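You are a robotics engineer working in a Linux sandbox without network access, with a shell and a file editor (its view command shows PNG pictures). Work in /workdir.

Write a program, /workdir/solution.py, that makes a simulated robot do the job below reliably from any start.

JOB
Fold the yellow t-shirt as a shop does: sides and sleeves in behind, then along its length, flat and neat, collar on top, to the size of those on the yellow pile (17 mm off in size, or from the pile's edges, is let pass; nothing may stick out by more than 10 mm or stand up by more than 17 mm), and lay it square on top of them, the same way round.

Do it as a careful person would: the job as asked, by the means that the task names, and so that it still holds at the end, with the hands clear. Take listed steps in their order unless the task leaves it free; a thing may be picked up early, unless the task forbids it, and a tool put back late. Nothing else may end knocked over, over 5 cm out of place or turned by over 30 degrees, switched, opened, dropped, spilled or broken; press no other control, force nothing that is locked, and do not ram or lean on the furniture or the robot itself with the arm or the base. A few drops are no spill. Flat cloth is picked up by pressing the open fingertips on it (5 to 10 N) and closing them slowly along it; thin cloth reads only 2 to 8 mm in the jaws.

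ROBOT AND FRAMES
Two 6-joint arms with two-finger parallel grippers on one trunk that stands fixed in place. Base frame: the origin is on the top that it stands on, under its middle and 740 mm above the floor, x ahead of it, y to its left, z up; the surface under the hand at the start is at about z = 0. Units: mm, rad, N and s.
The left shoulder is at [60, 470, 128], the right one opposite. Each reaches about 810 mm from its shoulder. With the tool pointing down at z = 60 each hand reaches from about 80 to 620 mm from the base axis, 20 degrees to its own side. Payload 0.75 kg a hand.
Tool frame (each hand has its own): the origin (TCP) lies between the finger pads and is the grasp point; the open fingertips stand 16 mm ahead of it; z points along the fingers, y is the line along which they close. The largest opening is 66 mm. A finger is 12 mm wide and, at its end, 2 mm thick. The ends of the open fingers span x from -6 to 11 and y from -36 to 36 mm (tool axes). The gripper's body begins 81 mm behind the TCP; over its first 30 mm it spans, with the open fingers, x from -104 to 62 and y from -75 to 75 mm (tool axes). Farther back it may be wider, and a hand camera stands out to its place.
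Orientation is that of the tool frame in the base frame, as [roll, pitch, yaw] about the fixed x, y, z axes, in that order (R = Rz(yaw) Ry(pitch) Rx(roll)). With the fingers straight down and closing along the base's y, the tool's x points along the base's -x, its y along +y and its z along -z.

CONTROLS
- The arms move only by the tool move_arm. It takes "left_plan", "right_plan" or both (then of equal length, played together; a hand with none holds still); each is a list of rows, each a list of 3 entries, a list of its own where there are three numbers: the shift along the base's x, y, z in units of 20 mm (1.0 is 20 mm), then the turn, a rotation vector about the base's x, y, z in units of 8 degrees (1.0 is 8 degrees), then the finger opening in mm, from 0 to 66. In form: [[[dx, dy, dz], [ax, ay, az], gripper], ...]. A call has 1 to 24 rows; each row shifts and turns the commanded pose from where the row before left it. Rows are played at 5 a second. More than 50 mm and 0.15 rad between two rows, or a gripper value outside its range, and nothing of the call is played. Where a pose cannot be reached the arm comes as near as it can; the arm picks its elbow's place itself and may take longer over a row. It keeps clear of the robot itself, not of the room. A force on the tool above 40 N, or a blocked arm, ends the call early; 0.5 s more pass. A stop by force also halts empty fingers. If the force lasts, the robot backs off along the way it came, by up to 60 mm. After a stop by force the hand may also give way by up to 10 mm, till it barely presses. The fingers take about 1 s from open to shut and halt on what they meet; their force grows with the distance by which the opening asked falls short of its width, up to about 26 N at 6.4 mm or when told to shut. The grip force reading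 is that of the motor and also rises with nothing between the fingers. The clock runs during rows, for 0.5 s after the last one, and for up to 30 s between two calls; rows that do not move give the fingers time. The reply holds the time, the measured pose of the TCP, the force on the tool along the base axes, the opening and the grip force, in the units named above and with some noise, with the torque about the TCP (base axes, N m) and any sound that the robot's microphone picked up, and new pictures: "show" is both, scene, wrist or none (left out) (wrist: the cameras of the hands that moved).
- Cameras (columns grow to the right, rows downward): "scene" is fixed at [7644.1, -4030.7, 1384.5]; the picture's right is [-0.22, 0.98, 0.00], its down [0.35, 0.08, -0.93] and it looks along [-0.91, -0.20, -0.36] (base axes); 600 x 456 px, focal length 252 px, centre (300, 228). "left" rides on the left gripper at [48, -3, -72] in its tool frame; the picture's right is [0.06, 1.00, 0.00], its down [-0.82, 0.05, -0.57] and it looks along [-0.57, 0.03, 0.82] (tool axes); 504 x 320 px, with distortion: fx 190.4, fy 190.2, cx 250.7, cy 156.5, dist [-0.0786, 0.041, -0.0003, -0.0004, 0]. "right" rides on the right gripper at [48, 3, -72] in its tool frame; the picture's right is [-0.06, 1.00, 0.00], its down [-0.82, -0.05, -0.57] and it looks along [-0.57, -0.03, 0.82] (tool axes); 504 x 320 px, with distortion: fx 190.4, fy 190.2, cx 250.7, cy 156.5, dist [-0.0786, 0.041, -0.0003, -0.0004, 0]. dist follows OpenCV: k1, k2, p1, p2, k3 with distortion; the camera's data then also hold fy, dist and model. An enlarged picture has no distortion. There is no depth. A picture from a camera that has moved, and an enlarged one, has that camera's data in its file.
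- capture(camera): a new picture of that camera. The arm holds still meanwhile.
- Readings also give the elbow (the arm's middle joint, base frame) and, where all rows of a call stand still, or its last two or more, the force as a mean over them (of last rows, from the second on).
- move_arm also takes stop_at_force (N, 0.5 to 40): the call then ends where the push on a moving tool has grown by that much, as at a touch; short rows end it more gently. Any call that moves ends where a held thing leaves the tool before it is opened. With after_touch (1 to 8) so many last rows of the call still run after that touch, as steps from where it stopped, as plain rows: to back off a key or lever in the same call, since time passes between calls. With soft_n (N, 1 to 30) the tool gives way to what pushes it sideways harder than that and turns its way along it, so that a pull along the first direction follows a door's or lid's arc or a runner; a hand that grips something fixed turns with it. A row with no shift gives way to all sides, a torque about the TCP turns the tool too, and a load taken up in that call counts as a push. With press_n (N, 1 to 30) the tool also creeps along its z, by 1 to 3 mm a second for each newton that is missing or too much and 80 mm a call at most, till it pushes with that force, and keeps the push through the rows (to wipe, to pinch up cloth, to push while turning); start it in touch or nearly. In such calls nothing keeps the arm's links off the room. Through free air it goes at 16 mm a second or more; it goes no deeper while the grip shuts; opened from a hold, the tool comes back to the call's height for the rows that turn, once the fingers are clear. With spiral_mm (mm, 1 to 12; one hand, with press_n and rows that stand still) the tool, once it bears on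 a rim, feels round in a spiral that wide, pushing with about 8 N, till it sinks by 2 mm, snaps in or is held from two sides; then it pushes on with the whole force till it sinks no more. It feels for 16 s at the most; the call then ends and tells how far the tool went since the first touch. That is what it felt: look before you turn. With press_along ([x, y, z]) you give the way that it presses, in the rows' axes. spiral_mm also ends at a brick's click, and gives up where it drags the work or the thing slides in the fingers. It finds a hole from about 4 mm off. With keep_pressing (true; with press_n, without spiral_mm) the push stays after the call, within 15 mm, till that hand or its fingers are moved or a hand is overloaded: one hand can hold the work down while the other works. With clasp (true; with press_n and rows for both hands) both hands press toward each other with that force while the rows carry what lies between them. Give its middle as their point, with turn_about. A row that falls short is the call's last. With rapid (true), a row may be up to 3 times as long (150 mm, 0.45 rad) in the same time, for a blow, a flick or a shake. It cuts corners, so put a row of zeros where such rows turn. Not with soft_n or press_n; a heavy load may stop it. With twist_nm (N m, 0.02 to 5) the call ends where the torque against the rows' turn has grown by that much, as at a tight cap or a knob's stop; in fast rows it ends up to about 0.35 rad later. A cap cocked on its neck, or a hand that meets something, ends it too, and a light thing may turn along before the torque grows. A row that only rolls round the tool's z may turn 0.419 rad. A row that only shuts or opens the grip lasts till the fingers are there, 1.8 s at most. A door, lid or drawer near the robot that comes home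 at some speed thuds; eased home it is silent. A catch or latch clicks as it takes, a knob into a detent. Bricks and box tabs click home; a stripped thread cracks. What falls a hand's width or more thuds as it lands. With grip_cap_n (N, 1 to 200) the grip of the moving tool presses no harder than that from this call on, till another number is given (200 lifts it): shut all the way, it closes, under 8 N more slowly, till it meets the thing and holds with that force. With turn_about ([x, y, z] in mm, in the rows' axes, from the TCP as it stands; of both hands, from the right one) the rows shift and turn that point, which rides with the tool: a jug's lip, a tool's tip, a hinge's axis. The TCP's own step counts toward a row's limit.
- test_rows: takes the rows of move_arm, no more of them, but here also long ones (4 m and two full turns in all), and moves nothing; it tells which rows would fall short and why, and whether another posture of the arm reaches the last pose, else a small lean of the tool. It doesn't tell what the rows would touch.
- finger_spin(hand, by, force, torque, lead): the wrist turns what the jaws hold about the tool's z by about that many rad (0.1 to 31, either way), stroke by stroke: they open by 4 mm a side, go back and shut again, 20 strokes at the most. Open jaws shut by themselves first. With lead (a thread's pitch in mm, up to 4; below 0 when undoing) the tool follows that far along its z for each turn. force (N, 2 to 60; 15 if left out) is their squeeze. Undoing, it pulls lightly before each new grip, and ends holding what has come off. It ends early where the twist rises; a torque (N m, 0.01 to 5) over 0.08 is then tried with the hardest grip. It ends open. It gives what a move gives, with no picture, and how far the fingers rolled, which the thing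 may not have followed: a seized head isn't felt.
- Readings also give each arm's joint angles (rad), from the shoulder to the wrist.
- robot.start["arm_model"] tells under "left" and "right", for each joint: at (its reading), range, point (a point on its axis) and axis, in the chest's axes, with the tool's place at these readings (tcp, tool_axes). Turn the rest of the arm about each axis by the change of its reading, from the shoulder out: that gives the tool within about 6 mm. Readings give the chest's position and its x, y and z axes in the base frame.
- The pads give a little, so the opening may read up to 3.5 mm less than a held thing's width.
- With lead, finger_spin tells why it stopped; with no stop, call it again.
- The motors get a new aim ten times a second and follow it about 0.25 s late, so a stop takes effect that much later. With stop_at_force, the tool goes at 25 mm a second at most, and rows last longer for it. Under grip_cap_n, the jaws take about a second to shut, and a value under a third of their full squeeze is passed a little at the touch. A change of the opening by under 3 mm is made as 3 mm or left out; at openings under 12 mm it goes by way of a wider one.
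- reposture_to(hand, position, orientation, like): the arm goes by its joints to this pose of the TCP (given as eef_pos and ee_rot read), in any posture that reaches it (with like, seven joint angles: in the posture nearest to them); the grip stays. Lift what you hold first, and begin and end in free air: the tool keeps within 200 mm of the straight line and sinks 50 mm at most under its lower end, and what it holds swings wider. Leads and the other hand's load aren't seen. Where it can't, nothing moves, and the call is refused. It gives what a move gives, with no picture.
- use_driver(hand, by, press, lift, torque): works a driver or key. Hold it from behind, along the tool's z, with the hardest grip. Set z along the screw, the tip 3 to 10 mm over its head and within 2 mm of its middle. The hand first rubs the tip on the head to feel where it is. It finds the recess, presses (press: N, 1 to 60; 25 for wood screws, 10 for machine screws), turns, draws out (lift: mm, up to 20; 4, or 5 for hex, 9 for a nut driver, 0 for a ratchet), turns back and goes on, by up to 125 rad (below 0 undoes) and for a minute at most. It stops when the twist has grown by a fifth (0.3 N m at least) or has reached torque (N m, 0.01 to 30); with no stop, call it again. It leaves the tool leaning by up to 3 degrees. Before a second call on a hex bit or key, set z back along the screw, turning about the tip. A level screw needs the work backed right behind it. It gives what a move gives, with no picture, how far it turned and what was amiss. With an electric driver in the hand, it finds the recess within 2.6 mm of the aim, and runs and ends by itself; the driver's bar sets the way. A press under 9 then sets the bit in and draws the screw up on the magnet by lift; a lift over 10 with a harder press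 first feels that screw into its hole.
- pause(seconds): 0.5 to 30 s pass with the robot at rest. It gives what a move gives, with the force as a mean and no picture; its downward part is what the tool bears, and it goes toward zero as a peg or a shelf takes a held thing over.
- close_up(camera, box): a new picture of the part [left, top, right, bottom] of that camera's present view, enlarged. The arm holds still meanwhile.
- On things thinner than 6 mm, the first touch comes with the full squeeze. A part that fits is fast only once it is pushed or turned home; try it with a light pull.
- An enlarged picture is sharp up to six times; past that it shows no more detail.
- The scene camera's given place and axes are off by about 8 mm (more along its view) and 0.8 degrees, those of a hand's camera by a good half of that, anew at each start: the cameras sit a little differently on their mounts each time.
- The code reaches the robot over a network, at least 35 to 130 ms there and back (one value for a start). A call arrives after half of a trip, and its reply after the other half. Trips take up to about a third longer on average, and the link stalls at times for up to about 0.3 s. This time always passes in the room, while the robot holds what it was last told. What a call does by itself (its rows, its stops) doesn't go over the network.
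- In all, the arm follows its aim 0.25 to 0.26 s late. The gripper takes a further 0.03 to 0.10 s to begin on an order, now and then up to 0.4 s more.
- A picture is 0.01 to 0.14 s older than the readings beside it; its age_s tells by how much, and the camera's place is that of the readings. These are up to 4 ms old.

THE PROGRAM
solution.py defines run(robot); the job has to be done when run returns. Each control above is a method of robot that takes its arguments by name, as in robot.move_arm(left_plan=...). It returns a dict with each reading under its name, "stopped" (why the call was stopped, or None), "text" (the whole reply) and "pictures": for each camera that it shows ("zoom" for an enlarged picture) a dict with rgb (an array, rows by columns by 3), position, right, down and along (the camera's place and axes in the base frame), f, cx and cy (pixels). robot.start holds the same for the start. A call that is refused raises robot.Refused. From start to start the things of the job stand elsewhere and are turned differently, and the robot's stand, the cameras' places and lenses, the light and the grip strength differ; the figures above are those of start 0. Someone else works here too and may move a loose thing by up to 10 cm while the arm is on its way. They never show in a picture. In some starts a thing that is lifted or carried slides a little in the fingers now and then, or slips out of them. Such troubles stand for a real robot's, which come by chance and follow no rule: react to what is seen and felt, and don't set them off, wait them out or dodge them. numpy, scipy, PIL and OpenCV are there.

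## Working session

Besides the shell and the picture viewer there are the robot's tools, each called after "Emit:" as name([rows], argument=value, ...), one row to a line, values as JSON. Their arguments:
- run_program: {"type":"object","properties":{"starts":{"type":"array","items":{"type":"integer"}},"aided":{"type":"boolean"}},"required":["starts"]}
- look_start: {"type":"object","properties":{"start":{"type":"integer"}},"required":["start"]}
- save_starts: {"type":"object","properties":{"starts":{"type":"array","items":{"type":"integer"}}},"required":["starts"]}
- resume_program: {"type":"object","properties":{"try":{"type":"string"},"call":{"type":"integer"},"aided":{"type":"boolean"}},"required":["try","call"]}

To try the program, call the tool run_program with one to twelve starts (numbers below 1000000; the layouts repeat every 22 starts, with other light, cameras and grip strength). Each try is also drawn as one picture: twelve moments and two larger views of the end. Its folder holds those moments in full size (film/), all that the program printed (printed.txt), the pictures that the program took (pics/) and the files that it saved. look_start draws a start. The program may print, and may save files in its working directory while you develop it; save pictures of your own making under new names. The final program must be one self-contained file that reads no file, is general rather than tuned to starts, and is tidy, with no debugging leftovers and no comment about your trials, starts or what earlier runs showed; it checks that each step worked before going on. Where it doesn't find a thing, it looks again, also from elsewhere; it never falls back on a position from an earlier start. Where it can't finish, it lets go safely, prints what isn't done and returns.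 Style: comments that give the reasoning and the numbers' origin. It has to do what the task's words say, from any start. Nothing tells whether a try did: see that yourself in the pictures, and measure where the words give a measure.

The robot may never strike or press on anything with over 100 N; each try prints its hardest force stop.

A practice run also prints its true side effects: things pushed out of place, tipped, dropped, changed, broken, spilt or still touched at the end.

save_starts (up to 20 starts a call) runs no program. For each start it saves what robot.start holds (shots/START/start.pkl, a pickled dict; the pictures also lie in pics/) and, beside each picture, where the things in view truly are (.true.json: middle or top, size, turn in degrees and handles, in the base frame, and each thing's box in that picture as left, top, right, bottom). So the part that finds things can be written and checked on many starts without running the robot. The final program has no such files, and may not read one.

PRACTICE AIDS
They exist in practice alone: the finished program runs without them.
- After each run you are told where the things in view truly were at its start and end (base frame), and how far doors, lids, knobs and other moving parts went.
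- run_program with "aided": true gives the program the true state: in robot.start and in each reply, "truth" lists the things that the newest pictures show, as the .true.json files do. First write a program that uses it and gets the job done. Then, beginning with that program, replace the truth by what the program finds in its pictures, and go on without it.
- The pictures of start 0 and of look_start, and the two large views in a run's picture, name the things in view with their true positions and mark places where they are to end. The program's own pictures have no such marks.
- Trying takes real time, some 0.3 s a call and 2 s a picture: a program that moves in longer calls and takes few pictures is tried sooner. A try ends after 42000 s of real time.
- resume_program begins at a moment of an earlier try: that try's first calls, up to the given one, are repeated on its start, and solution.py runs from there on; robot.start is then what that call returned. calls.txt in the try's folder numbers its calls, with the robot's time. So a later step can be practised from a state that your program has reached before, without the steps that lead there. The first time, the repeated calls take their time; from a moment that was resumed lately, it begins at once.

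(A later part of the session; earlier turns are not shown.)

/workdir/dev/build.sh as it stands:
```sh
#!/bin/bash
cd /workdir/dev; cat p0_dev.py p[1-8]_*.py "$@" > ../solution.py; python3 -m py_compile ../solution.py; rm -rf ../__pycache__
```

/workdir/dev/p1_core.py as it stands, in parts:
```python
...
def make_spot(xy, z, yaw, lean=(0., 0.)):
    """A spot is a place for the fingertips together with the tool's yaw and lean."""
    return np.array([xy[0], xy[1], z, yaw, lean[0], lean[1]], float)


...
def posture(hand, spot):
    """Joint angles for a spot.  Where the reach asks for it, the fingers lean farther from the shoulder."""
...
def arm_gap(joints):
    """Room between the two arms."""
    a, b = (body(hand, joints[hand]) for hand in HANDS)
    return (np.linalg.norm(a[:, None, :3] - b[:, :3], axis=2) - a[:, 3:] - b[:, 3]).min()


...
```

```bash
cd /workdir/dev; cat p4_hands.py
```

```text
# ---------------------------------------------------------------------------
# Handling cloth: choosing how to hold the hand, pinching and letting go.
# ---------------------------------------------------------------------------
HOPELESS = 14.     # a strain from which on a spot is taken to be out of reach


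def strain(arms, hand, spot, forced=1., beside=None):
    """How awkward a spot is for a hand.

    `forced` weighs each rad by which the reach turns the tool; `beside` is the other arm's posture.
    """
    q = posture(hand, spot)
    p, r = forward(hand, q)[:2]
    crowding = 0. if beside is None else max(0., 30 - arm_gap({hand: q, other(hand): beside}))
    return (np.linalg.norm(p + TIP * r[:, 2] - spot[:3]) + 100 * np.maximum(np.maximum(Q_MIN - q, q - Q_MAX), 0).sum()
            + 0.6 * max(0., 18 - pole_gap(hand, q)) + 0.5 * arms.intrusion(hand, q) + 0.4 * crowding
            + 0.3 * q[5] ** 2 + 4 * max(0., abs(q[5]) - 1.8) + forced * angle_between(r, tool(spot[3], spot[4:])))


def easiest(options, trouble):
    """Of (cost, thing) pairs, the thing whose cost plus trouble is least, and that sum."""
    best, least = None, math.inf
    for cost, thing in sorted(options, key=lambda option: option[0]):
        if cost >= least:
            break
        cost += trouble(thing)
        if cost < least:
            best, least = thing, cost
    return best, least


def landing(arms, hand, xy, z, across, slack=rad(45), lean=(0., 0.), dip=0., beside=None):
    """The easiest spot, and its strain, at which both fingertips meet the table, closing about along `across`.

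    The tool leans only about its closing line, so that the tips stay level, but for `dip`, by which the
    finger that closes in the direction of `across` stands lower than the other.
    """
    options = []
    for turn, side, pitch in itertools.product(np.linspace(-slack, slack, 7), (-1, 1),
                                               np.radians([-30, -20, -10, 0, 10, 20, 28, 35, 41, 46])):
        yaw = across + turn + side * math.pi / 2
        spot = make_spot(xy, z, yaw, pitch * towards(yaw) + dip * towards(across + turn))
        options.append(((turn / rad(25)) ** 2 + np.sum((pitch * towards(yaw) - lean) ** 2) / rad(28) ** 2, spot))
    return easiest(options, lambda spot: strain(arms, hand, spot, 50, beside))


def aloft(arms, hand, xy, z, yaw, lean=(0., 0.), beside=None):
    """The easiest spot near the wished yaw and lean for a hand that already holds cloth, and its strain."""
    extras = [np.zeros(2)] + [rad(size) * towards(rad(way)) for size in (15, 30, 45, 60) for way in range(0, 360, 30)]
    options = [((turn / rad(25)) ** 2 + extra @ extra / rad(35) ** 2, make_spot(xy, z, yaw + turn, lean + extra))
               for turn in np.radians([0, -20, 20, -40, 40]) for extra in extras]
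    return easiest(options, lambda spot: strain(arms, hand, spot, 1, beside))


def inward_leans(points):
    """Two grippers are too bulky to stand upright less than 260 mm apart: the lean that each then needs."""
    line = (points["left"] - points["right"])[:2]
    lean = rad(26) * min(1.1, max(0., (260 - np.linalg.norm(line)) / 120)) * unit(line)
    return {"left": -lean, "right": lean}


def farther_first(points):
    """The hands, the one that has the longer reach first."""
    return sorted(HANDS, key=lambda h: -np.linalg.norm(points[h][:2] - SHOULDER[h][:2]))


def both_aloft(arms, points, z, yaws):
    """Spots for two hands that hold cloth and keep clear of each other, and the greater of their strains."""
    spots, worst, beside, leans = {}, 0., None, inward_leans(points)
    for hand in farther_first(points):
        spots[hand], cost = aloft(arms, hand, points[hand], z, yaws[hand], leans[hand], beside)
        worst, beside = max(worst, cost), posture(hand, spots[hand])
    return spots, worst


class Grip:
    """A pinch at the cloth's edge.

    The inner finger presses on the cloth, a bite's length inside the edge, and stays there.  The outer one
    comes down on the bare table, a little lower, and sweeps the edge up against it, with all its layers.
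    """

    def __init__(self, arms, hand, edge, inward, bite, z=2., lean=(0., 0.), slack=rad(45), beside=None):
        self.bite, self.opening = bite, min(OPEN, bite + 16)
        self.spot, self.cost = landing(arms, hand, edge + bite * inward, z, heading(inward), slack, lean, rad(6), beside)
        self.inward = inward
        closing = towards(self.spot[3] + math.pi / 2)
        self.drift = closing * np.sign(closing @ inward) * (self.opening / 2 - 1.5)

    def start(self):
        """The spot at which the open fingers come down."""
        return shifted(self.spot, -self.drift)

    def correct(self, view, height):
        """Shifts the grip to where a close picture shows the edge, which lies at about that height."""
        steps = np.arange(-32., 42)
        along = np.array([-self.inward[1], self.inward[0]])
        xy = self.spot[:2] + (steps[:, None, None] - self.bite) * self.inward + np.arange(-4, 5, 2)[:, None] * along
        pixels = view.project(np.dstack([xy, np.full(xy.shape[:2], height)]))
        seen = cv2.remap(view.usable(), pixels, None, cv2.INTER_LINEAR).min(1) > 0.1
        cloth = yellow(cv2.remap(view.rgb, pixels, None, cv2.INTER_LINEAR) * view.gain).mean(1) > 0.5
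        # From outside inwards: three steps of bare table, then, after a blurred one or two, four of cloth.
        edges = [k for k in range(5, len(steps) - 4)
                 if seen[k - 5:k + 4].all() and cloth[k:k + 4].all() and not cloth[k - 5:k - 2].any()]
        NOTE("  edge", view.hand, steps[edges[0]] if edges else None, int(seen.sum()))  # DEV
        if edges:
            self.spot = shifted(self.spot, (steps[edges[0]] - 0.5) * self.inward)


def stand_off(arms, spots):
    """Brings the open hands to 100 mm from their spots: back along the fingers, if there is room for that."""
    places = {}
    for hand, spot in spots.items():
        back = -100 * forward(hand, posture(hand, spot))[1][:, 2]
        places[hand] = easiest([(0, shifted(spot, back, max(back[2], 85))), (2, shifted(spot, z=100))],
                               lambda place: strain(arms, hand, place))[0]
    arms.travel({h: posture(h, s) for h, s in places.items()}, grips=dict.fromkeys(spots, OPEN), rest=1)
    arms.spot.update(places)


def pinch(arms, spots, openings, drifts=None, height=35., force=8.):
    """Presses the fingertips on the cloth and shuts them slowly, while the hands drift sideways.

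    A halt over the spot takes out what the joints' friction has left of error.  The joints are springs,
    so the press is a command that lies below the table, by 2.5 mm more for what isn't known of its height.
    """
    Move(arms, spots).to({h: shifted(s, z=height) for h, s in spots.items()}, 20, openings, 5).play(learn=1)
    PEEK(arms, spots, "hover")  # DEV
    pressed = {h: shifted(s, z=-2.5 - force * give(h, posture(h, s))) for h, s in spots.items()}
    shut = {h: shifted(s, (drifts or {}).get(h, (0, 0))) for h, s in pressed.items()}
    rows = math.ceil(max(arms.grip[h] for h in spots) / 7)
    if not Move(arms, spots).to(pressed, step=14).to().to(shut, grip=0, rows=rows).play():
        # Cloth that buckles between the fingers can pass for a lost hold, which ends the call.
        Move(arms, spots).to(grip=0).play()
    NOTE("pinched", {h: (arms.tip(h).round(1).tolist(), arms.width(h)) for h in spots})  # DEV


def take(arms, grips, edge_height, height=35.):
    """Has each hand look at its edge from close by, and pinch it.  Returns the hands that hold cloth."""
    stand_off(arms, {h: g.start() for h, g in grips.items()})
    for hand, grip in grips.items():
        view = arms.view(hand)
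        _KEEP.setdefault("spy", []).append([len(_LOG), view, grip.spot.copy(), grip.inward, grip.bite, edge_height])  # DEV
        grip.correct(view, edge_height)
    pinch(arms, {h: g.start() for h, g in grips.items()}, {h: g.opening for h, g in grips.items()},
          {h: g.drift for h, g in grips.items()}, height)
    return [h for h in grips if holding(arms, [h])]


def holding(arms, hands):
    """Empty fingers read 0; even one layer of cloth keeps them 0.6 mm apart."""
    return all(arms.width(h) > 0.4 for h in hands)


def let_go(arms, hands, opening=30., strokes=None):
    """Opens and rises.  A stroke is a sideways shift on the way up, which lays the pinched bit over."""
    PEEK(arms, hands, "held")  # DEV
    move = Move(arms, hands).to(grip=opening).to(rows=2)
    if strokes:
        move.to({h: shifted(arms.spot[h], strokes[h], 0.4 * np.linalg.norm(strokes[h])) for h in hands}, step=14)
    if not move.to({h: shifted(arms.spot[h], z=100) for h in hands}).play():
        Move(arms, hands).to(grip=opening).to({h: shifted(arms.spot[h], z=100) for h in hands}).play()


def stand_back(arms, *hands):
    arms.travel({h: np.r_[arms.joints(h)[0], DRAWN_IN] for h in hands})


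def hang_and_lay(arms, end, side, way, span, length, shake=True, drag=25.):
    """Lifts what both hands hold till it hangs free, and draws it onto the table so that they end at `end`.

    `side` is the heading from the right hand to the left one, and `way` the direction of the drawing.
    Returns False if a hand has lost its hold.
    """
    held = {h: arms.spot[h] for h in HANDS}
    line = (held["left"] - held["right"])[:2]
    middle, top = (held["left"] + held["right"])[:2] / 2, length + 45
    start, turn = end - way * (length + drag), wrap(side - heading(line))

    def pair(centre, z, width=span, share=1.):
        half = width / 2 * towards(heading(line) + share * turn)
        return both_aloft(arms, {"left": centre + half, "right": centre - half}, z,
                          {h: s[3] + share * turn for h, s in held.items()})[0]

    centre = start + way * 0.35 * length
    lift = Move(arms, HANDS).to({h: make_spot(s, 45, s[3], s[4:]) for h, s in held.items()})
    if not (lift.play() and holding(arms, HANDS)):
        return False
    move = Move(arms, HANDS).to(pair((middle + centre) / 2, 0.55 * top, min(span, np.linalg.norm(line) + 30), 0.7), 42)
    move.to(pair(centre, top), 42)
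    if shake:
        for shift in (60, -60, 60, -60):
            move.to(pair(centre + way * shift, top, span - 10), 110)
    move.to(pair(start, top), 42).to(rows=2)
    move.to(pair(start + way * 25, length - 15), 42).to(pair(end - way * 45, 45), 42).to(pair(end, 12), 30)
    return move.play() and holding(arms, HANDS)
```

```bash
cd /workdir/dev; cat p5_fold.py lib2.py e10.py; head -c 600 k13.py
```

```text
# ---------------------------------------------------------------------------
# Folding a shirt that lies spread and face down.
# ---------------------------------------------------------------------------
STATIONS = np.arange(35., LENGTH - 10, 10)    # the u at which the sides are measured
APART = 68.      # where two hands hold the narrow shirt, each is this far from its middle line


def reaches(shape, frame, stations=STATIONS):
    """How far the cloth reaches out from the middle line at each station, for v > 0 and for v < 0."""
    u, v = frame.local(shape.outline).T
    near = np.abs(u - stations[:, None]) < 6
    return np.array([np.where(near, sign * v, 0).max(1) for sign in (1, -1)])


def ends(shape, frame, v, width=6):
    """The u at which the cloth begins and ends, at v from the middle line."""
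    local = frame.local(shape.points)
    u = local[np.abs(local[:, 1] - v) < width, 0]
    return np.percentile(u, [0.5, 99.5])


def middle_line(shape, yoke):
    """The yoke's frame, turned half way towards the middle of the tail so that both flaps get wide enough."""
    tail = (STATIONS > 280) & (STATIONS < 390)
    one, two = reaches(shape, yoke)[:, tail]
    return Frame(yoke.origin, yoke.angle + 0.6 * np.median((one - two) / 2 / STATIONS[tail]))


def strip_line(shape, frame, stations=STATIONS[2:-3]):
    """The frame that runs midway between the two sides of the narrow shirt."""
    one, two = reaches(shape, frame, stations)
    slope, offset = np.polyfit(stations, (one - two) / 2, 1)
    return Frame(frame.world((0, offset)), frame.angle + slope)


class Turn:
    """One hand's turning in of a side, by its outermost cloth between two values of u."""

    def __init__(self, arms, hand, shape, frame, sign, zone, half, style):
        self.arms, self.hand, self.frame, self.sign, self.half, self.style = arms, hand, frame, sign, half, style
        self.outward = sign * frame.axes[1]
        points = shape.plan.xy[shape.depth > 9]
        points = points[shape.inside(points + style["bite"] * self.outward) > 0]
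        u, v = frame.local(points).T
        point = points[np.argmax(np.where((u > zone[0]) & (u < zone[1]), sign * v + zone[2] * u, -np.inf))]
        self.grip = Grip(arms, hand, point + style["bite"] * self.outward, -self.outward, style["bite"])

    def way(self):
        """The pinched point goes to its mirror image in the fold line, less what the fold's bend takes up."""
        spot = self.grip.spot
        u, out = self.frame.local(spot) * (1, self.sign)
        goal = min(2 * self.half - out + self.style["bend"], self.half - 14)
        height = 0.38 * (out - goal) + 12
        self.note = (self.hand, self.sign, round(u), round(out), round(goal))  # DEV
        return [aloft(self.arms, self.hand, self.frame.world((u, self.sign * (out + share * (goal - out)))), z, spot[3],
                      (1 - share) * spot[4:] + share * self.style["to"] * self.outward)[0]
                for share, z in ((0.2, 0.8 * height), (0.65, height), (1, 13))]

    def postures(self):
        return [posture(self.hand, spot) for spot in [self.grip.start()] + self.way()]


def turn_in(arms, shape, frame, needs, half, style):
    """Turns in the first of the needed (side, zone), and another with the other hand if the two keep apart.

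    Returns those that were held to the end.
    """
    turns = {h: Turn(arms, h, shape, frame, *needs[0], half, style) for h in HANDS}
    first = min(HANDS, key=lambda h: turns[h].grip.cost + 0.002 * np.linalg.norm(turns[h].grip.spot[:3] - SHOULDER[h]))
    if turns[first].grip.cost > HOPELESS:
        raise Trouble("a side of the shirt is out of reach")
    turns, jobs, second = {first: turns[first]}, {first: needs[0]}, other(first)
    for sign, zone in needs[1:]:
        if sign != needs[0][0] and zone != needs[0][1] and all(n[0] != sign for n in needs[:needs.index((sign, zone))]):
            turn = Turn(arms, second, shape, frame, sign, zone, half, style)
            if turn.grip.cost < 6 and all(arm_gap({first: a, second: b}) > 35
                                          for a, b in zip(turns[first].postures(), turn.postures())):
                turns[second], jobs[second] = turn, (sign, zone)
                break
    else:
        stand_back(arms, second)
    held = take(arms, {h: t.grip for h, t in turns.items()}, 7)
    if held:
        ways, move = {h: turns[h].way() for h in held}, Move(arms, held)
        NOTE("  turn", [turns[h].note for h in held])  # DEV
        for k in range(3):
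            move.to({h: way[k] for h, way in ways.items()}, step=30)
        move.play()
    done = [jobs[h] for h in held if holding(arms, [h])]
    let_go(arms, turns, 24, {h: -t.outward * style["stroke"] * (h in held) for h, t in turns.items()})
    return done


def smooth_in(arms, frame, sign, u, reach, half, force):
    """Rolls a flap farther in by stroking it: the fold moves by half of the stroke."""
    outward = sign * frame.axes[1]
    point = frame.world((u, sign * (reach - 18)))
    options = {h: landing(arms, h, point, 4, frame.angle, lean=-rad(10) * outward) for h in HANDS}
    hand = min(HANDS, key=lambda h: options[h][1])
    spot, stroke = options[hand][0], -outward * min(2 * (reach - half) + 4, 44)
    NOTE("  smooth", hand, sign, u, round(reach), round(np.linalg.norm(stroke)))  # DEV
    stand_back(arms, other(hand))
    stand_off(arms, {hand: spot})
    Move(arms, [hand]).to({hand: shifted(spot, z=35)}, 24, 50).play(learn=1)
    pressed = shifted(spot, z=-force * give(hand, posture(hand, spot)))
    move = Move(arms, [hand]).to({hand: pressed}, 14).to({hand: shifted(pressed, stroke)}, 11).to()
    move.to({hand: shifted(spot, stroke, 100)}).play()


def pair_of_grips(arms, shape, frame, end, bite, z, middle=0.):
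    """Grips for both hands at one end of the narrow shirt: 0 is the one of least u, 1 the other."""
    left = 1 if frame.axes[1][1] > 0 else -1
    edges = {h: frame.world((ends(shape, frame, v)[end], v))
             for h, v in zip(HANDS, (middle + left * APART, middle - left * APART))}
    grips, beside, leans = {}, None, inward_leans(edges)
    for hand in farther_first(edges):
        grips[hand] = Grip(arms, hand, edges[hand], frame.axes[0] * (1 - 2 * end), bite, z, leans[hand], beside=beside)
        beside = posture(hand, grips[hand].spot)
    return grips


def fold_up(arms, shape, frame, line, end, style):
    """Folds the narrow shirt about u = line, by one of its ends."""
    grips = pair_of_grips(arms, shape, frame, end, style["bite"], 3)
    NOTE("half", {h: (frame.local(g.spot), g.spot[3:], g.cost) for h, g in grips.items()})  # DEV
    if len(take(arms, grips, 8)) < 2:
        let_go(arms, HANDS)
        return False
    held = {h: frame.local(g.spot) for h, g in grips.items()}
    height, move = style["arc"] * LENGTH / 2, Move(arms, HANDS)
    for share, z in ((0.03, 35), (0.25, 0.9 * height), (0.6, height), (0.9, 55), (1, 24)):
        points = {h: frame.world((u + share * 2 * (line - u), v)) for h, (u, v) in held.items()}
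        move.to(both_aloft(arms, points, z, {h: g.spot[3] for h, g in grips.items()})[0], step=42)
    move.play()
    let_go(arms, HANDS, 26, {h: g.inward * style["stroke"] for h, g in grips.items()})
    return True
def look(A, L, name, spots, z, hidden, zoom=2, rounds=3):
    if min(A.tip(h)[2] for h in HANDS) < 260 and arm_gap({h: A.joints(h) for h in HANDS}) < 120:
        stand_back(A, *HANDS)
    views = L.scan(spots, z, rounds=rounds, zoom=zoom)
    KEEP(name, views)
    t = TRUTH(A); KEEP(name + "_T", t)
    if t: NOTE(name, "open", t["lies_open"], "top", t["top_z"], "centre", t["centre"], t["own_corners"], t["neck"], "corners", t["corners"])
    P = Plan((spots.max(0) + spots.min(0)) / 2, np.ptp(spots, axis=0) / 2 + 70, 1.5)
    return cloth_patches(P, views, z, hidden)[0]
def area(F, u, v):
    return F.world(np.stack(np.meshgrid(np.linspace(*u, 11), np.linspace(*v, 9)), -1).reshape(-1, 2))
def corner_grips(S, way, inset):
    side = heading(way) + math.pi / 2
    pts = S.plan.xy[S.depth > inset]
    return {h: pts[np.argmax(pts @ (way + s * .8 * towards(side)))] for h, s in zip(HANDS, (1, -1))}
SIDE = [dict(bite=12, bend=4, to=rad(12), stroke=22, hem=(365, 450, .4)), dict(bite=19, bend=4, to=rad(12), stroke=30, hem=(365, 450, .4)),
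        dict(bite=15, bend=4, to=rad(12), stroke=26, hem=(340, 360, 0))]
def run(robot):
    A = Arms(robot); v = VARIANT(robot)
    try:
        NOTE(v, survey(A)); L = Lookouts(A)
        pile = Frame((229, -265), rad(-28))
        box = [np.array([[*pile.world((a * 125, b * 105)), z] for a in (-1, 1) for b in (-1, 1) for z in (0, 66)])]
        A.skyline = lambda p: np.where((np.abs(pile.local(p)) < (135, 115)).all(1), 90, np.where(p[:, 0] > 700, 280, 12))
        spots = {"left": make_spot((108, 108), 4, rad(-70), rad(12) * towards(rad(-75))), "right": make_spot((290, 58), 4, rad(70), rad(12) * towards(rad(66)))}
        stand_off(A, spots); pinch(A, spots, 30, height=56, force=6)
        NOTE("lay1", hang_and_lay(A, np.array([165, 150.]), rad(80), -towards(rad(-10)), 318, 340, drag=30))
        let_go(A, HANDS, 40)
        S = look(A, L, "one", area(Frame((320, 130), 0), (-190, 190), (-200, 200)), 5, box)
        way = towards(rad(-13)); F = Frame((148, 135), rad(-12))
        for k in range(2):
            g = corner_grips(S, way, 17)
            spots = {h: landing(A, h, g[h], 2, heading(way))[0] for h in HANDS}
            stand_off(A, spots); pinch(A, spots, 28, force=7)
            NOTE("lay2", g, hang_and_lay(A, np.array([542, 55.]), rad(77), way, np.linalg.norm(g["left"] - g["right"]) + 5, 400, shake=False, drag=20))
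            let_go(A, HANDS, 40, dict.fromkeys(HANDS, way * 15))
            S = look(A, L, f"two{k}", np.vstack([area(F, (-10, 440), (-160, 160)), area(F, (40, 180), (-225, 225))[::3]]), 5, box)
            yoke, miss = S.fit_yoke(); NOTE("yoke", yoke.origin, math.degrees(yoke.angle), miss)
            if miss < 2.2: break
        else: return
        F = middle_line(S, yoke); st = SIDE[v % 3]; half = 87
        needs = [(-1, st["hem"]), (1, st["hem"]), (-1, (25, 190, -.2)), (1, (25, 190, -.2))]
        def report(name):
            sp = reaches(S, F) - 92; NOTE(name, F.origin, round(math.degrees(F.angle), 1), "\n", sp[0, ::3].round(), "\n", sp[1, ::3].round()); return sp
        for k in range(5):
            report("spare")
            done = turn_in(A, S, F, needs, half, st)
            needs = [n for n in needs if n not in done]
            S = look(A, L, f"side{k}", np.vstack([area(F, (-10, 440), (-125, 125))] + [area(F, (40, 180), (-225, 225))[::3]] * bool(needs)), 7, box)
            if not needs:
                FAKE(A, F, 0, 430, 99)
                sp = reaches(S, F) - 92
                for sign, side in zip((1, -1), sp):
                    for zone in ((25, 190, -.2), (365, 450, .4)):
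                        if side[(STATIONS > zone[0]) & (STATIONS < zone[1])].max() > 32: needs.append((sign, zone))
                if not needs: break
        for k in range(2):
            sp = report("spare")
            i, j = np.unravel_index(sp.argmax(), sp.shape)
            if sp.max() < 5: break
            u = np.clip(STATIONS[sp[i] > sp.max() - 3].mean(), 55, 395)
            smooth_in(A, F, 1 - 2 * i, u, 92 + sp[i][np.abs(STATIONS - u) < 25].mean(), half, 1 if v % 2 else 4)
            S = look(A, L, f"smooth{k}", area(F, (-10, 440), (-110, 110)), 7, box)
        report("final spare"); F = strip_line(S, F); report("strip")
        kind = v // 3; by_hem = kind < 2; collar_hold = kind in (0, 3)
        for k in range(2):
            ok = fold_up(A, S, F, 221, int(by_hem), dict(bite=16, arc=.55, stroke=28) if by_hem else dict(bite=28, arc=(.5, .7, .9)[v % 3], stroke=36))
            FAKE(A, F, 0 if by_hem else 220, 220 if by_hem else 440, 93)
            S = look(A, L, "half", area(F, (-10, 440) if not ok else (-10, 235) if by_hem else (205, 455), (-110, 110)), 12 if ok else 7, box)
            if ok: break
        F = strip_line(S, F, np.arange(45., 200, 10) + (0 if by_hem else 195))
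        uv = F.local(S.points); lo, hi = np.percentile(uv, [.1, 99.9], axis=0); NOTE("packet", lo, hi, hi - lo)
        end = int(collar_hold != by_hem)
        bite = (30, 38, 46)[v % 3] if collar_hold else (18, 24, 32)[v % 3]
        G = pair_of_grips(A, S, F, end, bite, 5)
        NOTE("carry", {h: (F.local(g.spot), g.spot[3:], g.cost) for h, g in G.items()})
        take(A, G, 6 if collar_hold else 14, 50)
        held = {h: F.local(g.spot) for h, g in G.items()}
        mid = np.array([(lo[0] + hi[0]) / 2, 0]); flip = -1 if by_hem else 1
        goal = {h: pile.world((p - mid) * (flip, 1)) for h, p in held.items()}
        hang = abs(np.mean([p[0] for p in held.values()]) - (lo[0] if end else hi[0])) + 8
        draw = pile.axes[0] * (1 if collar_hold else -1); turn = wrap(pile.angle - F.angle)
        m = Move(A, HANDS); worst = 0
        def go(points, z, share, step=42):
            spots, c = both_aloft(A, points, z, {h: g.spot[3] + share * turn for h, g in G.items()}); m.to(spots, step)
            NOTE("   way", z, round(c, 1), {h: s for h, s in spots.items()})
        for a, z in ((5, 45), (.3 * hang, .78 * hang), (.85 * hang, 62 + hang + 25)):
            go({h: g.spot[:2] + g.inward * a for h, g in G.items()}, z, 0)
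        go({h: p - draw * (hang + 10) for h, p in goal.items()}, 62 + hang + 25, 1, 36)
        m.play()
        KEEP("hang", [A.view("right"), A.view("left")]); NOTE("hang", TRUTH(A), [A.width(h) for h in HANDS])
        m = Move(A, HANDS)
        for a, z in ((hang + 2, hang - 5), (.62 * hang, .68 * hang), (35, 50), (0, 20)):
            go({h: p - draw * a for h, p in goal.items()}, 62 + z, 1, 30)
        m.play()
        let_go(A, HANDS, bite + 10, dict.fromkeys(HANDS, draw * (bite + 8)) if by_hem else None)
        stand_back(A, *HANDS)
        def final(name):
            try: S = look(A, L, name, area(pile, (-130, 130), (-110, 110)), 75, ()); uv = pile.local(S.points); NOTE("on pile", np.percentile(uv, [.2, 99.8], axis=0))
            except IndexError: pass
            t = TRUTH(A); NOTE(name, "local", pile.local(np.array(t.get("corners", [[0, 0]]))), "neck", pile.local(np.array(t.get("neck", [0, 0]))), "centre", pile.local(np.array(t["centre"])))
            views = []
            A.travel({"right": np.r_[.4, DRAWN_IN], "left": posture("left", make_spot((330, -30), 170, rad(-100), rad(50) * towards(rad(-105))))})
            views.append(A.view("left"))
            A.travel({"left": np.r_[-.4, DRAWN_IN], "right": posture("right", make_spot((330, -430), 170, rad(100), rad(42) * towards(rad(115))))})
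            views.append(A.view("right")); KEEP(name + "_oblique", views)
        final("pile")
        h = "right"
        if v % 2:
            g = Grip(A, h, pile.world((-112, 0)), pile.axes[0], 24, 66)
            stand_off(A, {h: g.start()}); pinch(A, {h: g.start()}, g.opening, {h: g.drift}, 50, 3)
            Move(A, [h]).to({h: shifted(g.spot, z=14)}, 12).to({h: shifted(g.spot, -pile.axes[0] * 30, 14)}, 10).play()
            let_go(A, [h], 34)
        else:
            spot = landing(A, h, pile.world((0, -30)), 70, pile.angle)[0]
            stand_off(A, {h: spot}); Move(A, [h]).to({h: shifted(spot, z=40)}, 24).play(learn=1)
            Move(A, [h]).to({h: spot}, 14).to({h: shifted(spot, -pile.axes[1] * 20)}, 7).to().to({h: shifted(spot, -pile.axes[1] * 20, 100)}).play()
        final("nudged")
    finally:
        DUMP()
KEYS = {(264.3, 371.8): 0, (253.1, 334.1): 1, (324.2, 442.1): 2, (232.7, 348.5): 3, (352.9, 394.4): 4, (319.8, 481.3): 5, (279.4, 312.2): 6, (341.6, 355.7): 7, (260.4, 384.7): 8, (351.8, 447.1): 9, (386.1, 458.5): 10, (330.9, 454.5): 11}
def VARIANT(robot):
    p = robot.start["left_eef_pos"]
    return KEYS[min(KEYS, key=lambda k: abs(k[0] - p[0]) + abs(k[1] - p[1]))]
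```

```bash
cd /workdir/dev; sed -n 208,305p p1_core.py; cat fk.py; cat fake.py
```

```text
        if q[2] < Q_MIN[2] - 0.1:     # near the stretch the pose tells little about the elbow
            q = np.delete(self.reading[hand + "_joint angles"], 2)
            q = q * ([-1, 1, 1, -1, 1, -1] if hand == "left" else 1)
        return q

    def joints(self, hand):
        return self.goal[hand] + self.offset[hand]

    def tip(self, hand):
        """Where the fingertips are measured to be."""
        p, r = forward(hand, self.read_joints(hand) + self.offset[hand])[:2]
        return p + TIP * r[:, 2]

    def width(self, hand):
        return self.reading[hand + "_width"]

    def call(self, control, **arguments):
        reply = getattr(self.robot, control)(**arguments)
        if "left_eef_pos" in reply:
            self.reading = reply
        TRACE(self, control, arguments, reply)  # DEV
        return reply

    def rows(self, hand, path, openings):
        """The rows for true joint angles, each led by the friction that the joints will meet."""
        here, rows = self.read_joints(hand), []
        for q, opening in zip(path, openings):
            q = self.goal[hand] = q - self.offset[hand]
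            moving = np.abs(q - here) > rad(0.12)
            self.way[hand] = np.where(moving, np.sign(q - here), self.way[hand])
            here = np.where(moving, q, here)
            band, sag = lag(q)
            (p0, r0), (p, r) = self.aim[hand], forward(hand, q + self.way[hand] * band - sag)[:2]
            if opening > 0 and opening != self.grip[hand] and np.linalg.norm(p - p0) < 1.2:
                # A row that only moves the fingers would wait for them, for seconds if they are hindered.
                p = p0 + [0, 0, 1.2 if p0[2] < p[2] else -1.2]
            rows.append([((p - p0) / 20).round(5).tolist(), (rot_vector(r @ r0.T) / rad(8)).round(5).tolist(),
                         float(opening)])
            self.aim[hand], self.grip[hand] = (p, r), float(opening)
        return rows

    def play(self, paths, grips=None, learn=0., **options):
        """Runs lists of true joint angles, one a row.  Returns False if the arms were stopped short.

        What is left of the error afterwards is put down, by the share `learn`, to the command being
        elsewhere than thought; so `learn` must be 0 where the hand is meant to press on something.
        """
        count = max(len(p) for p in paths.values())
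        openings = {h: np.atleast_1d((grips or {}).get(h, self.grip[h])) for h in paths}
        for first in range(0, count, 24):
            steps = range(first, min(first + 24, count))
            plans = {h: self.rows(h, [p[min(i, len(p) - 1)] for i in steps],
                                  [openings[h][min(i, len(openings[h]) - 1)] for i in steps])
                     for h, p in paths.items()}
            rapid = any(np.linalg.norm(row[0]) > 2.48 or np.linalg.norm(row[1]) > 1.06   # a plain row's limits
                        for plan in plans.values() for row in plan)
            reply = self.call("move_arm", **{h + "_plan": plans[h] for h in plans}, **options,
                              **({"rapid": True} if rapid else {}))
            if reply["stopped"] or any("out of reach" in key for key in reply):
                for hand in paths:
                    self.aim[hand], self.goal[hand] = self.read_pose(hand), self.read_joints(hand)
                return False
        for hand in paths:
            (p, r), (p1, r1) = forward(hand, self.goal[hand])[:2], self.read_pose(hand)
            self.aim[hand] = (self.aim[hand][0] + learn * np.clip(p1 - p, -15, 15),
                              rot(learn * rot_vector(r1 @ r.T)) @ self.aim[hand][1])
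        return True

    def clear(self, goals, starts=None):
        """Whether a swing to these joint angles keeps off the pole, the other arm and what lies on the table."""
        starts = starts or {h: self.joints(h) for h in HANDS}
        ends = {**starts, **goals}
        # The way may be as tight as its ends are, but no tighter.
        floor = {h: min(forward(h, starts[h])[0][2], forward(h, ends[h])[0][2], 190) - 12 for h in goals}
        pole = {h: min(pole_gap(h, starts[h]), pole_gap(h, ends[h]), 30) - 4 for h in goals}
        apart = max(min(arm_gap(starts), arm_gap(ends), 70) - 4, 10)
        for t in np.linspace(0, 1, 16)[1:]:
            joints = {h: starts[h] + t * (ends[h] - starts[h]) for h in HANDS}
            if arm_gap(joints) < apart or any(pole_gap(h, joints[h]) < pole[h] or self.intrusion(h, joints[h]) > 25
                                              or forward(h, joints[h])[0][2] < floor[h] for h in goals):
                return False
        return True

    def intrusion(self, hand, q, headroom=0.):
        """How deep the gripper's body, the wrist or the forearm would dip into what stands about.

        If headroom is asked for, the fingertips count too.
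        """
        p, r, elbow, wrist = forward(hand, q)
        points = np.vstack([p + SHELL @ r.T, wrist - 50 * UP, (wrist + elbow) / 2 - 50 * UP]
                           + ([p + TIP * r[:, 2]] if headroom else []))
        return max(0., (self.skyline(points) + headroom - points[:, 2]).max())

    def swing(self, goals, rest=0, **options):
        """Goes to true joint angles along a straight line in joint space, in rapid rows of even length."""
        curves = {h: np.linspace(self.joints(h), q, 24) for h, q in goals.items()}
        spans = []
        for hand, curve in curves.items():
from fake import *
L,K=load('014_start211'); P=Plan((340,170),np.array([340,340]),2.); m,ok=P.mosaic(K['two'],3)
M=cv2.getRotationMatrix2D((170,170),3,1); M[:,2]+=(-18,-8); m=cv2.warpAffine(m,M,m.shape[1::-1],borderValue=(200,200,200)); m[~cv2.warpAffine(ok.astype(np.uint8),M,m.shape[1::-1]).astype(bool)]=200
dry(sys.argv[1],int(sys.argv[2]),(P,m))
# kinematic stand-in for dry runs: no physics, pictures of a plain table with an optional plan-view texture
from off import *
import off
class Fake:
    class Refused(Exception): pass
    def __init__(s,start=13):
        s.start=pickle.load(open(f'/workdir/shots/{start}/start.pkl','rb')); s.t=0; s.rows=0
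        s.start['truth']=json.load(open(f'/workdir/shots/{start}/pics/000_scene.true.json'))['things']
        s.P={h:(np.array(s.start[h+'_eef_pos']),Rotation.from_euler('xyz',s.start[h+'_ee_rot']).as_matrix()) for h in HANDS}
        s.g={h:66. for h in HANDS}; s.seat={}; s.tex=None
        for h in HANDS:
            p=s.start['pictures'][h]; P,R=s.P[h]
            s.seat[h]=(R.T@(p['position']-P),R.T@np.array([p['right'],p['down'],p['along']]).T)
    def rep(s,**k):
        r=dict(stopped=None,text='',time_s=round(s.t,1),pictures={},truth=s.start['truth'])
        for h in HANDS:
            r[h+'_eef_pos']=s.P[h][0].tolist();r[h+'_ee_rot']=Rotation.from_matrix(s.P[h][1]).as_euler('xyz').tolist()
            r[h+'_width']=max(s.g[h],4);r[h+'_wrist_force']=[0,0,0];r[h+'_grasp_force']=0
            r[h+'_joint angles']=np.insert(inverse(h,*s.P[h])*([-1,1,1,-1,1,-1] if h=='left' else 1),2,0)
        r.update(k);return r
    def move_arm(s,left_plan=None,right_plan=None,rapid=False,press_n=None,stop_at_force=None,**k):
        pl={h:p for h,p in zip(HANDS,(left_plan,right_plan)) if p}
        n={len(p) for p in pl.values()};assert len(n)==1;n=n.pop();assert 1<=n<=24
        assert not(rapid and press_n)
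        for i in range(n):
            for h,p in pl.items():
                d,a,g=p[i];m=3 if rapid else 1
                assert np.linalg.norm(d)*20<=50*m and np.linalg.norm(a)*rad(8)<=.15*m and 0<=g<=66,p[i]
                s.P[h]=(s.P[h][0]+np.array(d)*20,rot(np.array(a)*rad(8))@s.P[h][1]);s.g[h]=g
                q=inverse(h,*s.P[h])
                if not(np.all(q>Q_MIN-[.07,.06,.2,.1,.2,.1]) and np.all(q<Q_MAX+.07)): print('FAKE unreachable',h,q,s.P[h][0],'call',len(off._LOG)+1)
                if pole_gap(h,q)<0: print('FAKE pole',h,s.P[h][0],'call',len(off._LOG)+1)
            if arm_gap({h:inverse(h,*s.P[h]) for h in HANDS})<0: print('FAKE arms',[s.P[h][0] for h in HANDS],'call',len(off._LOG)+1)
        if press_n:
            for h in pl: p,r=s.P[h]; s.P[h]=(at(p,16*-r[2,2]+2),r)
        s.t+=n*.2+.6;return s.rep()
    def pause(s,seconds): s.t+=seconds;return s.rep()
    def pic(s,h,box=None):
        if h=='scene': return s.start['pictures'][h]
        p=dict(s.start['pictures'][h]);P,R=s.P[h];p['position']=P+R@s.seat[h][0];M=R@s.seat[h][1];p['right'],p['down'],p['along']=M.T
        p['dist']=np.zeros(5);p['fy']=p['f']
        if box: z=504/(box[2]-box[0]);p['f']=p['fy']=p['f']*z;p['cx']=(p['cx']-box[0])*z;p['cy']=(p['cy']-box[1])*z
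        p['rgb']=np.full((320,504,3),170,np.uint8)
        if s.tex is not None:
            v,u=np.mgrid[:320,:504];d=np.dstack([(u+.5-p['cx'])/p['f'],(v+.5-p['cy'])/p['f'],np.ones(u.shape)])@M.T
            xy=p['position'][:2]+d[...,:2]*(p['position'][2]/np.maximum(-d[...,2:],1e-3))
            pl,img=s.tex;ij=((xy-pl.origin)/pl.cell).astype(np.float32)
            p['rgb']=cv2.remap(np.clip(img*.85,0,255).astype(np.uint8),ij[...,1],ij[...,0],cv2.INTER_LINEAR,borderValue=(170,170,170))
        return p
    def capture(s,camera): return s.rep(pictures={camera:s.pic(camera)})
    def close_up(s,camera,box): return s.rep(pictures={'zoom':s.pic(camera,box)})
def dry(exp,start=13,tex=None):
    os.makedirs('/tmp/dry',exist_ok=True);os.chdir('/tmp/dry')
    exec(compile(open('/workdir/dev/'+exp).read(),exp,'exec'),off.__dict__)
    F=Fake(start);F.tex=tex;off.run(F);print('sim time',F.t)
if __name__=='__main__': dry(sys.argv[1],int(sys.argv[2]) if len(sys.argv)>2 else 13)
```

```bash
cd /workdir/dev; cat k13.py lib2.py e10.py > x.py; python3 fk.py x.py 35; grep -v '^#' /tmp/dry/log.txt | cut -c1-260
```

```text
sim time 271.99999999999994
cal [[-0.   -0.    0.01  0.   -0.01  0.01  0.01 -0.   -0.  ]
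 [ 0.    0.02 -0.01 -0.02 -0.    0.01  0.   -0.04 -0.  ]] [[0.  0.1 0.1]
 [0.3 0.1 0. ]] sd [[0.02 0.04 0.02 0.01 0.01 0.24]
 [0.01 0.04 0.03 0.02 0.01 0.24]] n 2093 0.08363928098525832
1 {'left': 1121, 'right': 940}
pinched {'left': ([105.3, 108.4, -1.0], 4), 'right': ([283.0, 55.4, -10.5], 4)}
lay1 True
one open 0.24 top 68.0 centre [195.0, 89.0, 24.0] [[177.0, 113.0, 1.0], [174.0, 88.0, 1.0], [235.0, 52.0, 1.0], [114.0, 73.0, 7.0]] [251.0, 112.0, 10.0] corners [[156.0, 204.0, 27.0], [76.0, 139.0, 12.0], [214.0, -17.0, 11.0], [309.0, 60.0, 1.0]]
pinched {'left': ([577.1, 212.1, -12.6], 4), 'right': ([545.8, -49.0, -9.0], 4)}
lay2 {'left': array([579. , 206.5]), 'right': array([543. , -45.5])} True
two0 open 0.24 top 68.0 centre [195.0, 89.0, 24.0] [[177.0, 113.0, 1.0], [174.0, 88.0, 1.0], [235.0, 52.0, 1.0], [114.0, 73.0, 7.0]] [251.0, 112.0, 10.0] corners [[156.0, 204.0, 27.0], [76.0, 139.0, 12.0], [214.0, -17.0, 11.0], [309.0, 60.0, 1.0]]
yoke [155.71 121.88] -8.053316163099293 0.6244114
spare [155.71 121.88] -7.1 
 [36. 96. 91. 81. 74. 62. 64. 65. 66. 67. 68. 68. 63.] 
 [44. 82. 86. 86. 90. 77. 63. 63. 64. 63. 61. 57. 51.]
  edge right -1.0 74
pinched {'right': ([525.7, -48.2, -10.2], 4)}
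  turn [('right', -1, 393, 124, 54)]
side0 open 0.24 top 68.0 centre [195.0, 89.0, 24.0] [[177.0, 113.0, 1.0], [174.0, 88.0, 1.0], [235.0, 52.0, 1.0], [114.0, 73.0, 7.0]] [251.0, 112.0, 10.0] corners [[156.0, 204.0, 27.0], [76.0, 139.0, 12.0], [214.0, -17.0, 11.0], [309.0, 60.0, 1.0]]
spare [155.71 121.88] -7.1 
 [37. 96. 91. 82. 73. 63. 64. 65. 67. 68. 69. 69. 64.] 
 [45. 82. 87. 87. 91. 79. 63. 65. 65. 64. 63. 60. 53.]
  edge left -1.0 74
  edge right -1.0 74
TIGHT arms 280 pole 115 intrusion 11 joints 0.27
pinched {'left': ([571.4, 207.3, -2.3], 4), 'right': ([211.2, -41.5, -0.5], 4)}
  turn [('left', 1, 399, 137, 41), ('right', -1, 73, 159, 19)]
side1 open 0.24 top 68.0 centre [195.0, 89.0, 24.0] [[177.0, 113.0, 1.0], [174.0, 88.0, 1.0], [235.0, 52.0, 1.0], [114.0, 73.0, 7.0]] [251.0, 112.0, 10.0] corners [[156.0, 204.0, 27.0], [76.0, 139.0, 12.0], [214.0, -17.0, 11.0], [309.0, 60.0, 1.0]]
spare [155.71 121.88] -7.1 
 [35. 92. 90. 81. 73. 62. 63. 64. 67. 67. 68. 68. 62.] 
 [44. 82. 87. 87. 91. 61. 62. 63. 64. 63. 61. 55. 50.]
  edge left -5.0 74
pinched {'left': ([253.1, 279.1, 1.5], 4)}
  turn [('left', 1, 70, 171, 7)]
side2 open 0.24 top 68.0 centre [195.0, 89.0, 24.0] [[177.0, 113.0, 1.0], [174.0, 88.0, 1.0], [235.0, 52.0, 1.0], [114.0, 73.0, 7.0]] [251.0, 112.0, 10.0] corners [[156.0, 204.0, 27.0], [76.0, 139.0, 12.0], [214.0, -17.0, 11.0], [309.0, 60.0, 1.0]]
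spare [155.71 121.88] -7.1 
 [39. 97. 90. 82. 74. 62. 64. 65. 66. 68. 69. 69. 64.] 
 [42. 82. 87. 86. 90. 76. 62. 64. 64. 64. 63. 59. 52.]
  edge left None 74
pinched {'left': ([246.3, 277.1, 1.5], 4)}
  turn [('left', 1, 64, 169, 9)]
side3 open 0.24 top 68.0 centre [195.0, 89.0, 24.0] [[177.0, 113.0, 1.0], [174.0, 88.0, 1.0], [235.0, 52.0, 1.0], [114.0, 73.0, 7.0]] [251.0, 112.0, 10.0] corners [[156.0, 204.0, 27.0], [76.0, 139.0, 12.0], [214.0, -17.0, 11.0], [309.0, 60.0, 1.0]]
spare [155.71 121.88] -7.1 
 [9. 8. 8. 7. 8. 7. 7. 7. 7. 8. 7. 7. 8.] 
 [7. 8. 8. 7. 8. 7. 5. 5. 7. 8. 8. 8. 8.]
  edge left -1.0 74
  edge right 0.0 74
pinched {'left': ([578.5, 152.0, -9.4], 4), 'right': ([176.3, 41.7, -1.5], 4)}
  turn [('left', 1, 417, 81, 73), ('right', -1, 29, 80, 73)]
side4 open 0.24 top 68.0 centre [195.0, 89.0, 24.0] [[177.0, 113.0, 1.0], [174.0, 88.0, 1.0], [235.0, 52.0, 1.0], [114.0, 73.0, 7.0]] [251.0, 112.0, 10.0] corners [[156.0, 204.0, 27.0], [76.0, 139.0, 12.0], [214.0, -17.0, 11.0], [309.0, 60.0, 1.0]]
spare [155.71 121.88] -7.1 
 [9. 8. 8. 8. 8. 7. 8. 7. 7. 8. 7. 8. 8.] 
 [9. 9. 8. 9. 8. 8. 9. 8. 9. 9. 8. 9. 8.]
  smooth right -1 225.0 101 32
smooth0 open 0.24 top 68.0 centre [195.0, 89.0, 24.0] [[177.0, 113.0, 1.0], [174.0, 88.0, 1.0], [235.0, 52.0, 1.0], [114.0, 73.0, 7.0]] [251.0, 112.0, 10.0] corners [[156.0, 204.0, 27.0], [76.0, 139.0, 12.0], [214.0, -17.0, 11.0], [309.0, 60.0, 1.0]]
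spare [155.71 121.88] -7.1 
 [6. 7. 7. 7. 7. 8. 7. 8. 7. 7. 8. 7. 8.] 
 [5. 6. 5. 5. 6. 5. 7. 8. 8. 9. 9. 9. 9.]
  smooth right -1 305.0 100 31
smooth1 open 0.24 top 68.0 centre [195.0, 89.0, 24.0] [[177.0, 113.0, 1.0], [174.0, 88.0, 1.0], [235.0, 52.0, 1.0], [114.0, 73.0, 7.0]] [251.0, 112.0, 10.0] corners [[156.0, 204.0, 27.0], [76.0, 139.0, 12.0], [214.0, -17.0, 11.0], [309.0, 60.0, 1.0]]
final spare [155.71 121.88] -7.1 
 [6. 7. 7. 7. 7. 8. 7. 8. 7. 7. 8. 7. 8.] 
 [5. 6. 5. 5. 5. 5. 7. 8. 8. 9. 9. 9. 9.]
strip [155.92 123.54] -7.5 
 [5. 6. 6. 7. 6. 7. 7. 8. 8. 7. 8. 8. 9.] 
 [7. 7. 6. 6. 5. 6. 8. 8. 8. 8. 9. 8. 8.]
half {'right': (array([410.61, -68.  ]), array([1.18, 0.14, 0.6 ]), np.float64(0.6896151965291911)), 'left': (array([409.6,  68. ]), array([ 4.58, -0.18, -0.59]), np.float64(0.6970687672176659))}
  edge right -1.0 74
  edge left -3.0 74
pinched {'right': ([559.8, 5.1, 18.0], 4), 'left': ([576.3, 137.0, -4.8], 4)}
half open 0.24 top 68.0 centre [195.0, 89.0, 24.0] [[177.0, 113.0, 1.0], [174.0, 88.0, 1.0], [235.0, 52.0, 1.0], [114.0, 73.0, 7.0]] [251.0, 112.0, 10.0] corners [[156.0, 204.0, 27.0], [76.0, 139.0, 12.0], [214.0, -17.0, 11.0], [309.0, 60.0, 1.0]]
packet [  1.86 -94.97] [216.71  95.1 ] [214.85 190.07]
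carry {'right': (array([ 41.97, -68.  ]), array([1.44, 0.17, 0.47]), np.float64(0.0019508336658891961)), 'left': (array([40.53, 68.  ]), array([ 1.44,  0.03, -0.53]), np.float64(0.6205302200769034))}
  edge right -3.0 74
  edge left -2.0 74
pinched {'right': ([189.1, 56.5, 1.2], 4), 'left': ([203.4, 187.9, -2.5], 4)}
   way 45 0.6 {'right': array([189.92,  50.48,  45.  ,   1.44,   0.06,   0.46]), 'left': array([207.69, 185.32,  45.  ,   1.44,  -0.06,  -0.73])}
   way 145.4378185860589 0.9 {'right': array([240.4 ,  43.67, 145.44,   1.44,   0.06,   0.46]), 'left': array([258.17, 178.5 , 145.44,   1.44,  -0.06,  -0.73])}
   way 273.45874177699864 1.3 {'right': array([342.03,  29.94, 273.46,   1.44,   0.06,   0.46]), 'left': array([359.8 , 164.77, 273.46,   1.44,  -0.06,  -0.73])}
   way 273.45874177699864 2.3 {'left': array([ 150.37, -146.18,  273.46,    0.73,   -0.48,   -0.87]), 'right': array([  86.14, -266.06,  273.46,    1.08,    0.22,    0.41])}
hang {'name': 'yellow t-shirt', 'centre': [195.0, 89.0, 24.0], 'corners': [[156.0, 204.0, 27.0], [76.0, 139.0, 12.0], [214.0, -17.0, 11.0], [309.0, 60.0, 1.0]], 'top_z': 68.0, 'own_corners': [[177.0, 113.0, 1.0], [174.0, 88.0, 1.0], [235.0, 52.0, 1.0], [114.0,
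   way 243.4587417769986 2.2 {'left': array([ 157.44, -149.93,  243.46,    0.73,   -0.48,   -0.87]), 'right': array([  93.2 , -269.81,  243.46,    1.08,    0.22,    0.41])}
   way 188.79194440835906 1.9 {'left': array([ 221.76, -184.14,  188.79,    0.73,   -0.35,   -0.64]), 'right': array([ 157.53, -304.01,  188.79,    1.08,    0.22,    0.41])}
   way 112 1.5 {'left': array([ 292.93, -221.98,  112.  ,    1.08,   -0.35,   -0.64]), 'right': array([ 228.7 , -341.86,  112.  ,    1.08,    0.35,    0.19])}
   way 82 1.4 {'left': array([ 323.84, -238.41,   82.  ,    1.08,   -0.22,   -0.68]), 'right': array([ 259.6 , -358.29,   82.  ,    1.08,    0.35,    0.19])}
TIGHT arms 103 pole 188 intrusion 31 joints -0.00
pile open 0.24 top 68.0 centre [195.0, 89.0, 24.0] [[177.0, 113.0, 1.0], [174.0, 88.0, 1.0], [235.0, 52.0, 1.0], [114.0, 73.0, 7.0]] [251.0, 112.0, 10.0] corners [[156.0, 204.0, 27.0], [76.0, 139.0, 12.0], [214.0, -17.0, 11.0], [309.0, 60.0, 1.0]]
pile local [[-284.64  379.83]
 [-324.76  284.88]
 [-129.67  211.93]
 [ -81.94  324.52]] neck [-157.57  343.2 ] centre [-196.21  296.6 ]
pinched {'right': ([151.4, -223.0, 69.4], 4)}
nudged open 0.24 top 68.0 centre [195.0, 89.0, 24.0] [[177.0, 113.0, 1.0], [174.0, 88.0, 1.0], [235.0, 52.0, 1.0], [114.0, 73.0, 7.0]] [251.0, 112.0, 10.0] corners [[156.0, 204.0, 27.0], [76.0, 139.0, 12.0], [214.0, -17.0, 11.0], [309.0, 60.0, 1.0]]
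nudged local [[-284.64  379.83]
 [-324.76  284.88]
 [-129.67  211.93]
 [ -81.94  324.52]] neck [-157.57  343.2 ] centre [-196.21  296.6 ]/workdir/dev/p2_see.py:24: RuntimeWarning: overflow encountered in multiply
  return np.where(mask, inner - .5, .5 - outer) * self.cell
```

```bash
cd /workdir/dev; cat > /tmp/q.py <<'E'
import sys; sys.path.insert(0,'/workdir/dev')
from off import *
np.set_printoptions(precision=2,suppress=True)
r=posture('right',make_spot((190,50),5,1.44,(.06,.46)))
for yaw in (1.44,-1.7):
  for l in (.2,.35,.46,.6):
    q=posture('left',make_spot((207,185),5,yaw,(-.06,-l))); print(yaw,l,q,arm_gap({'left':q,'right':r}).round())
E
python3 /tmp/q.py
```

```text
1.44 0.2 [-0.99  0.05  2.29 -0.25  0.68 -2.24] 39.0
1.44 0.35 [-0.92  0.    2.39 -0.5   0.56 -1.96] 54.0
1.44 0.46 [-0.87 -0.01  2.46 -0.77  0.49 -1.66] 66.0
1.44 0.6 [-0.8  -0.01  2.54 -1.19  0.49 -1.19] 81.0
-1.7 0.2 [-0.99  0.05  2.29 -0.25  0.68  0.9 ] 0.0
-1.7 0.35 [-0.92  0.    2.39 -0.5   0.56  1.18] 20.0
-1.7 0.46 [-0.87 -0.01  2.46 -0.77  0.49  1.48] 35.0
-1.7 0.6 [-0.8  -0.01  2.54 -1.19  0.49  1.95] 55.0
```

```bash
cd /workdir/dev; sed -i 's/        return np.where(mask, inner - .5, .5 - outer) \* self.cell/        return np.clip(np.where(mask, inner - .5, .5 - outer), -1e4, 1e4) * self.cell/' p2_see.py; ./build.sh x.py
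```

```text
(no output)
```

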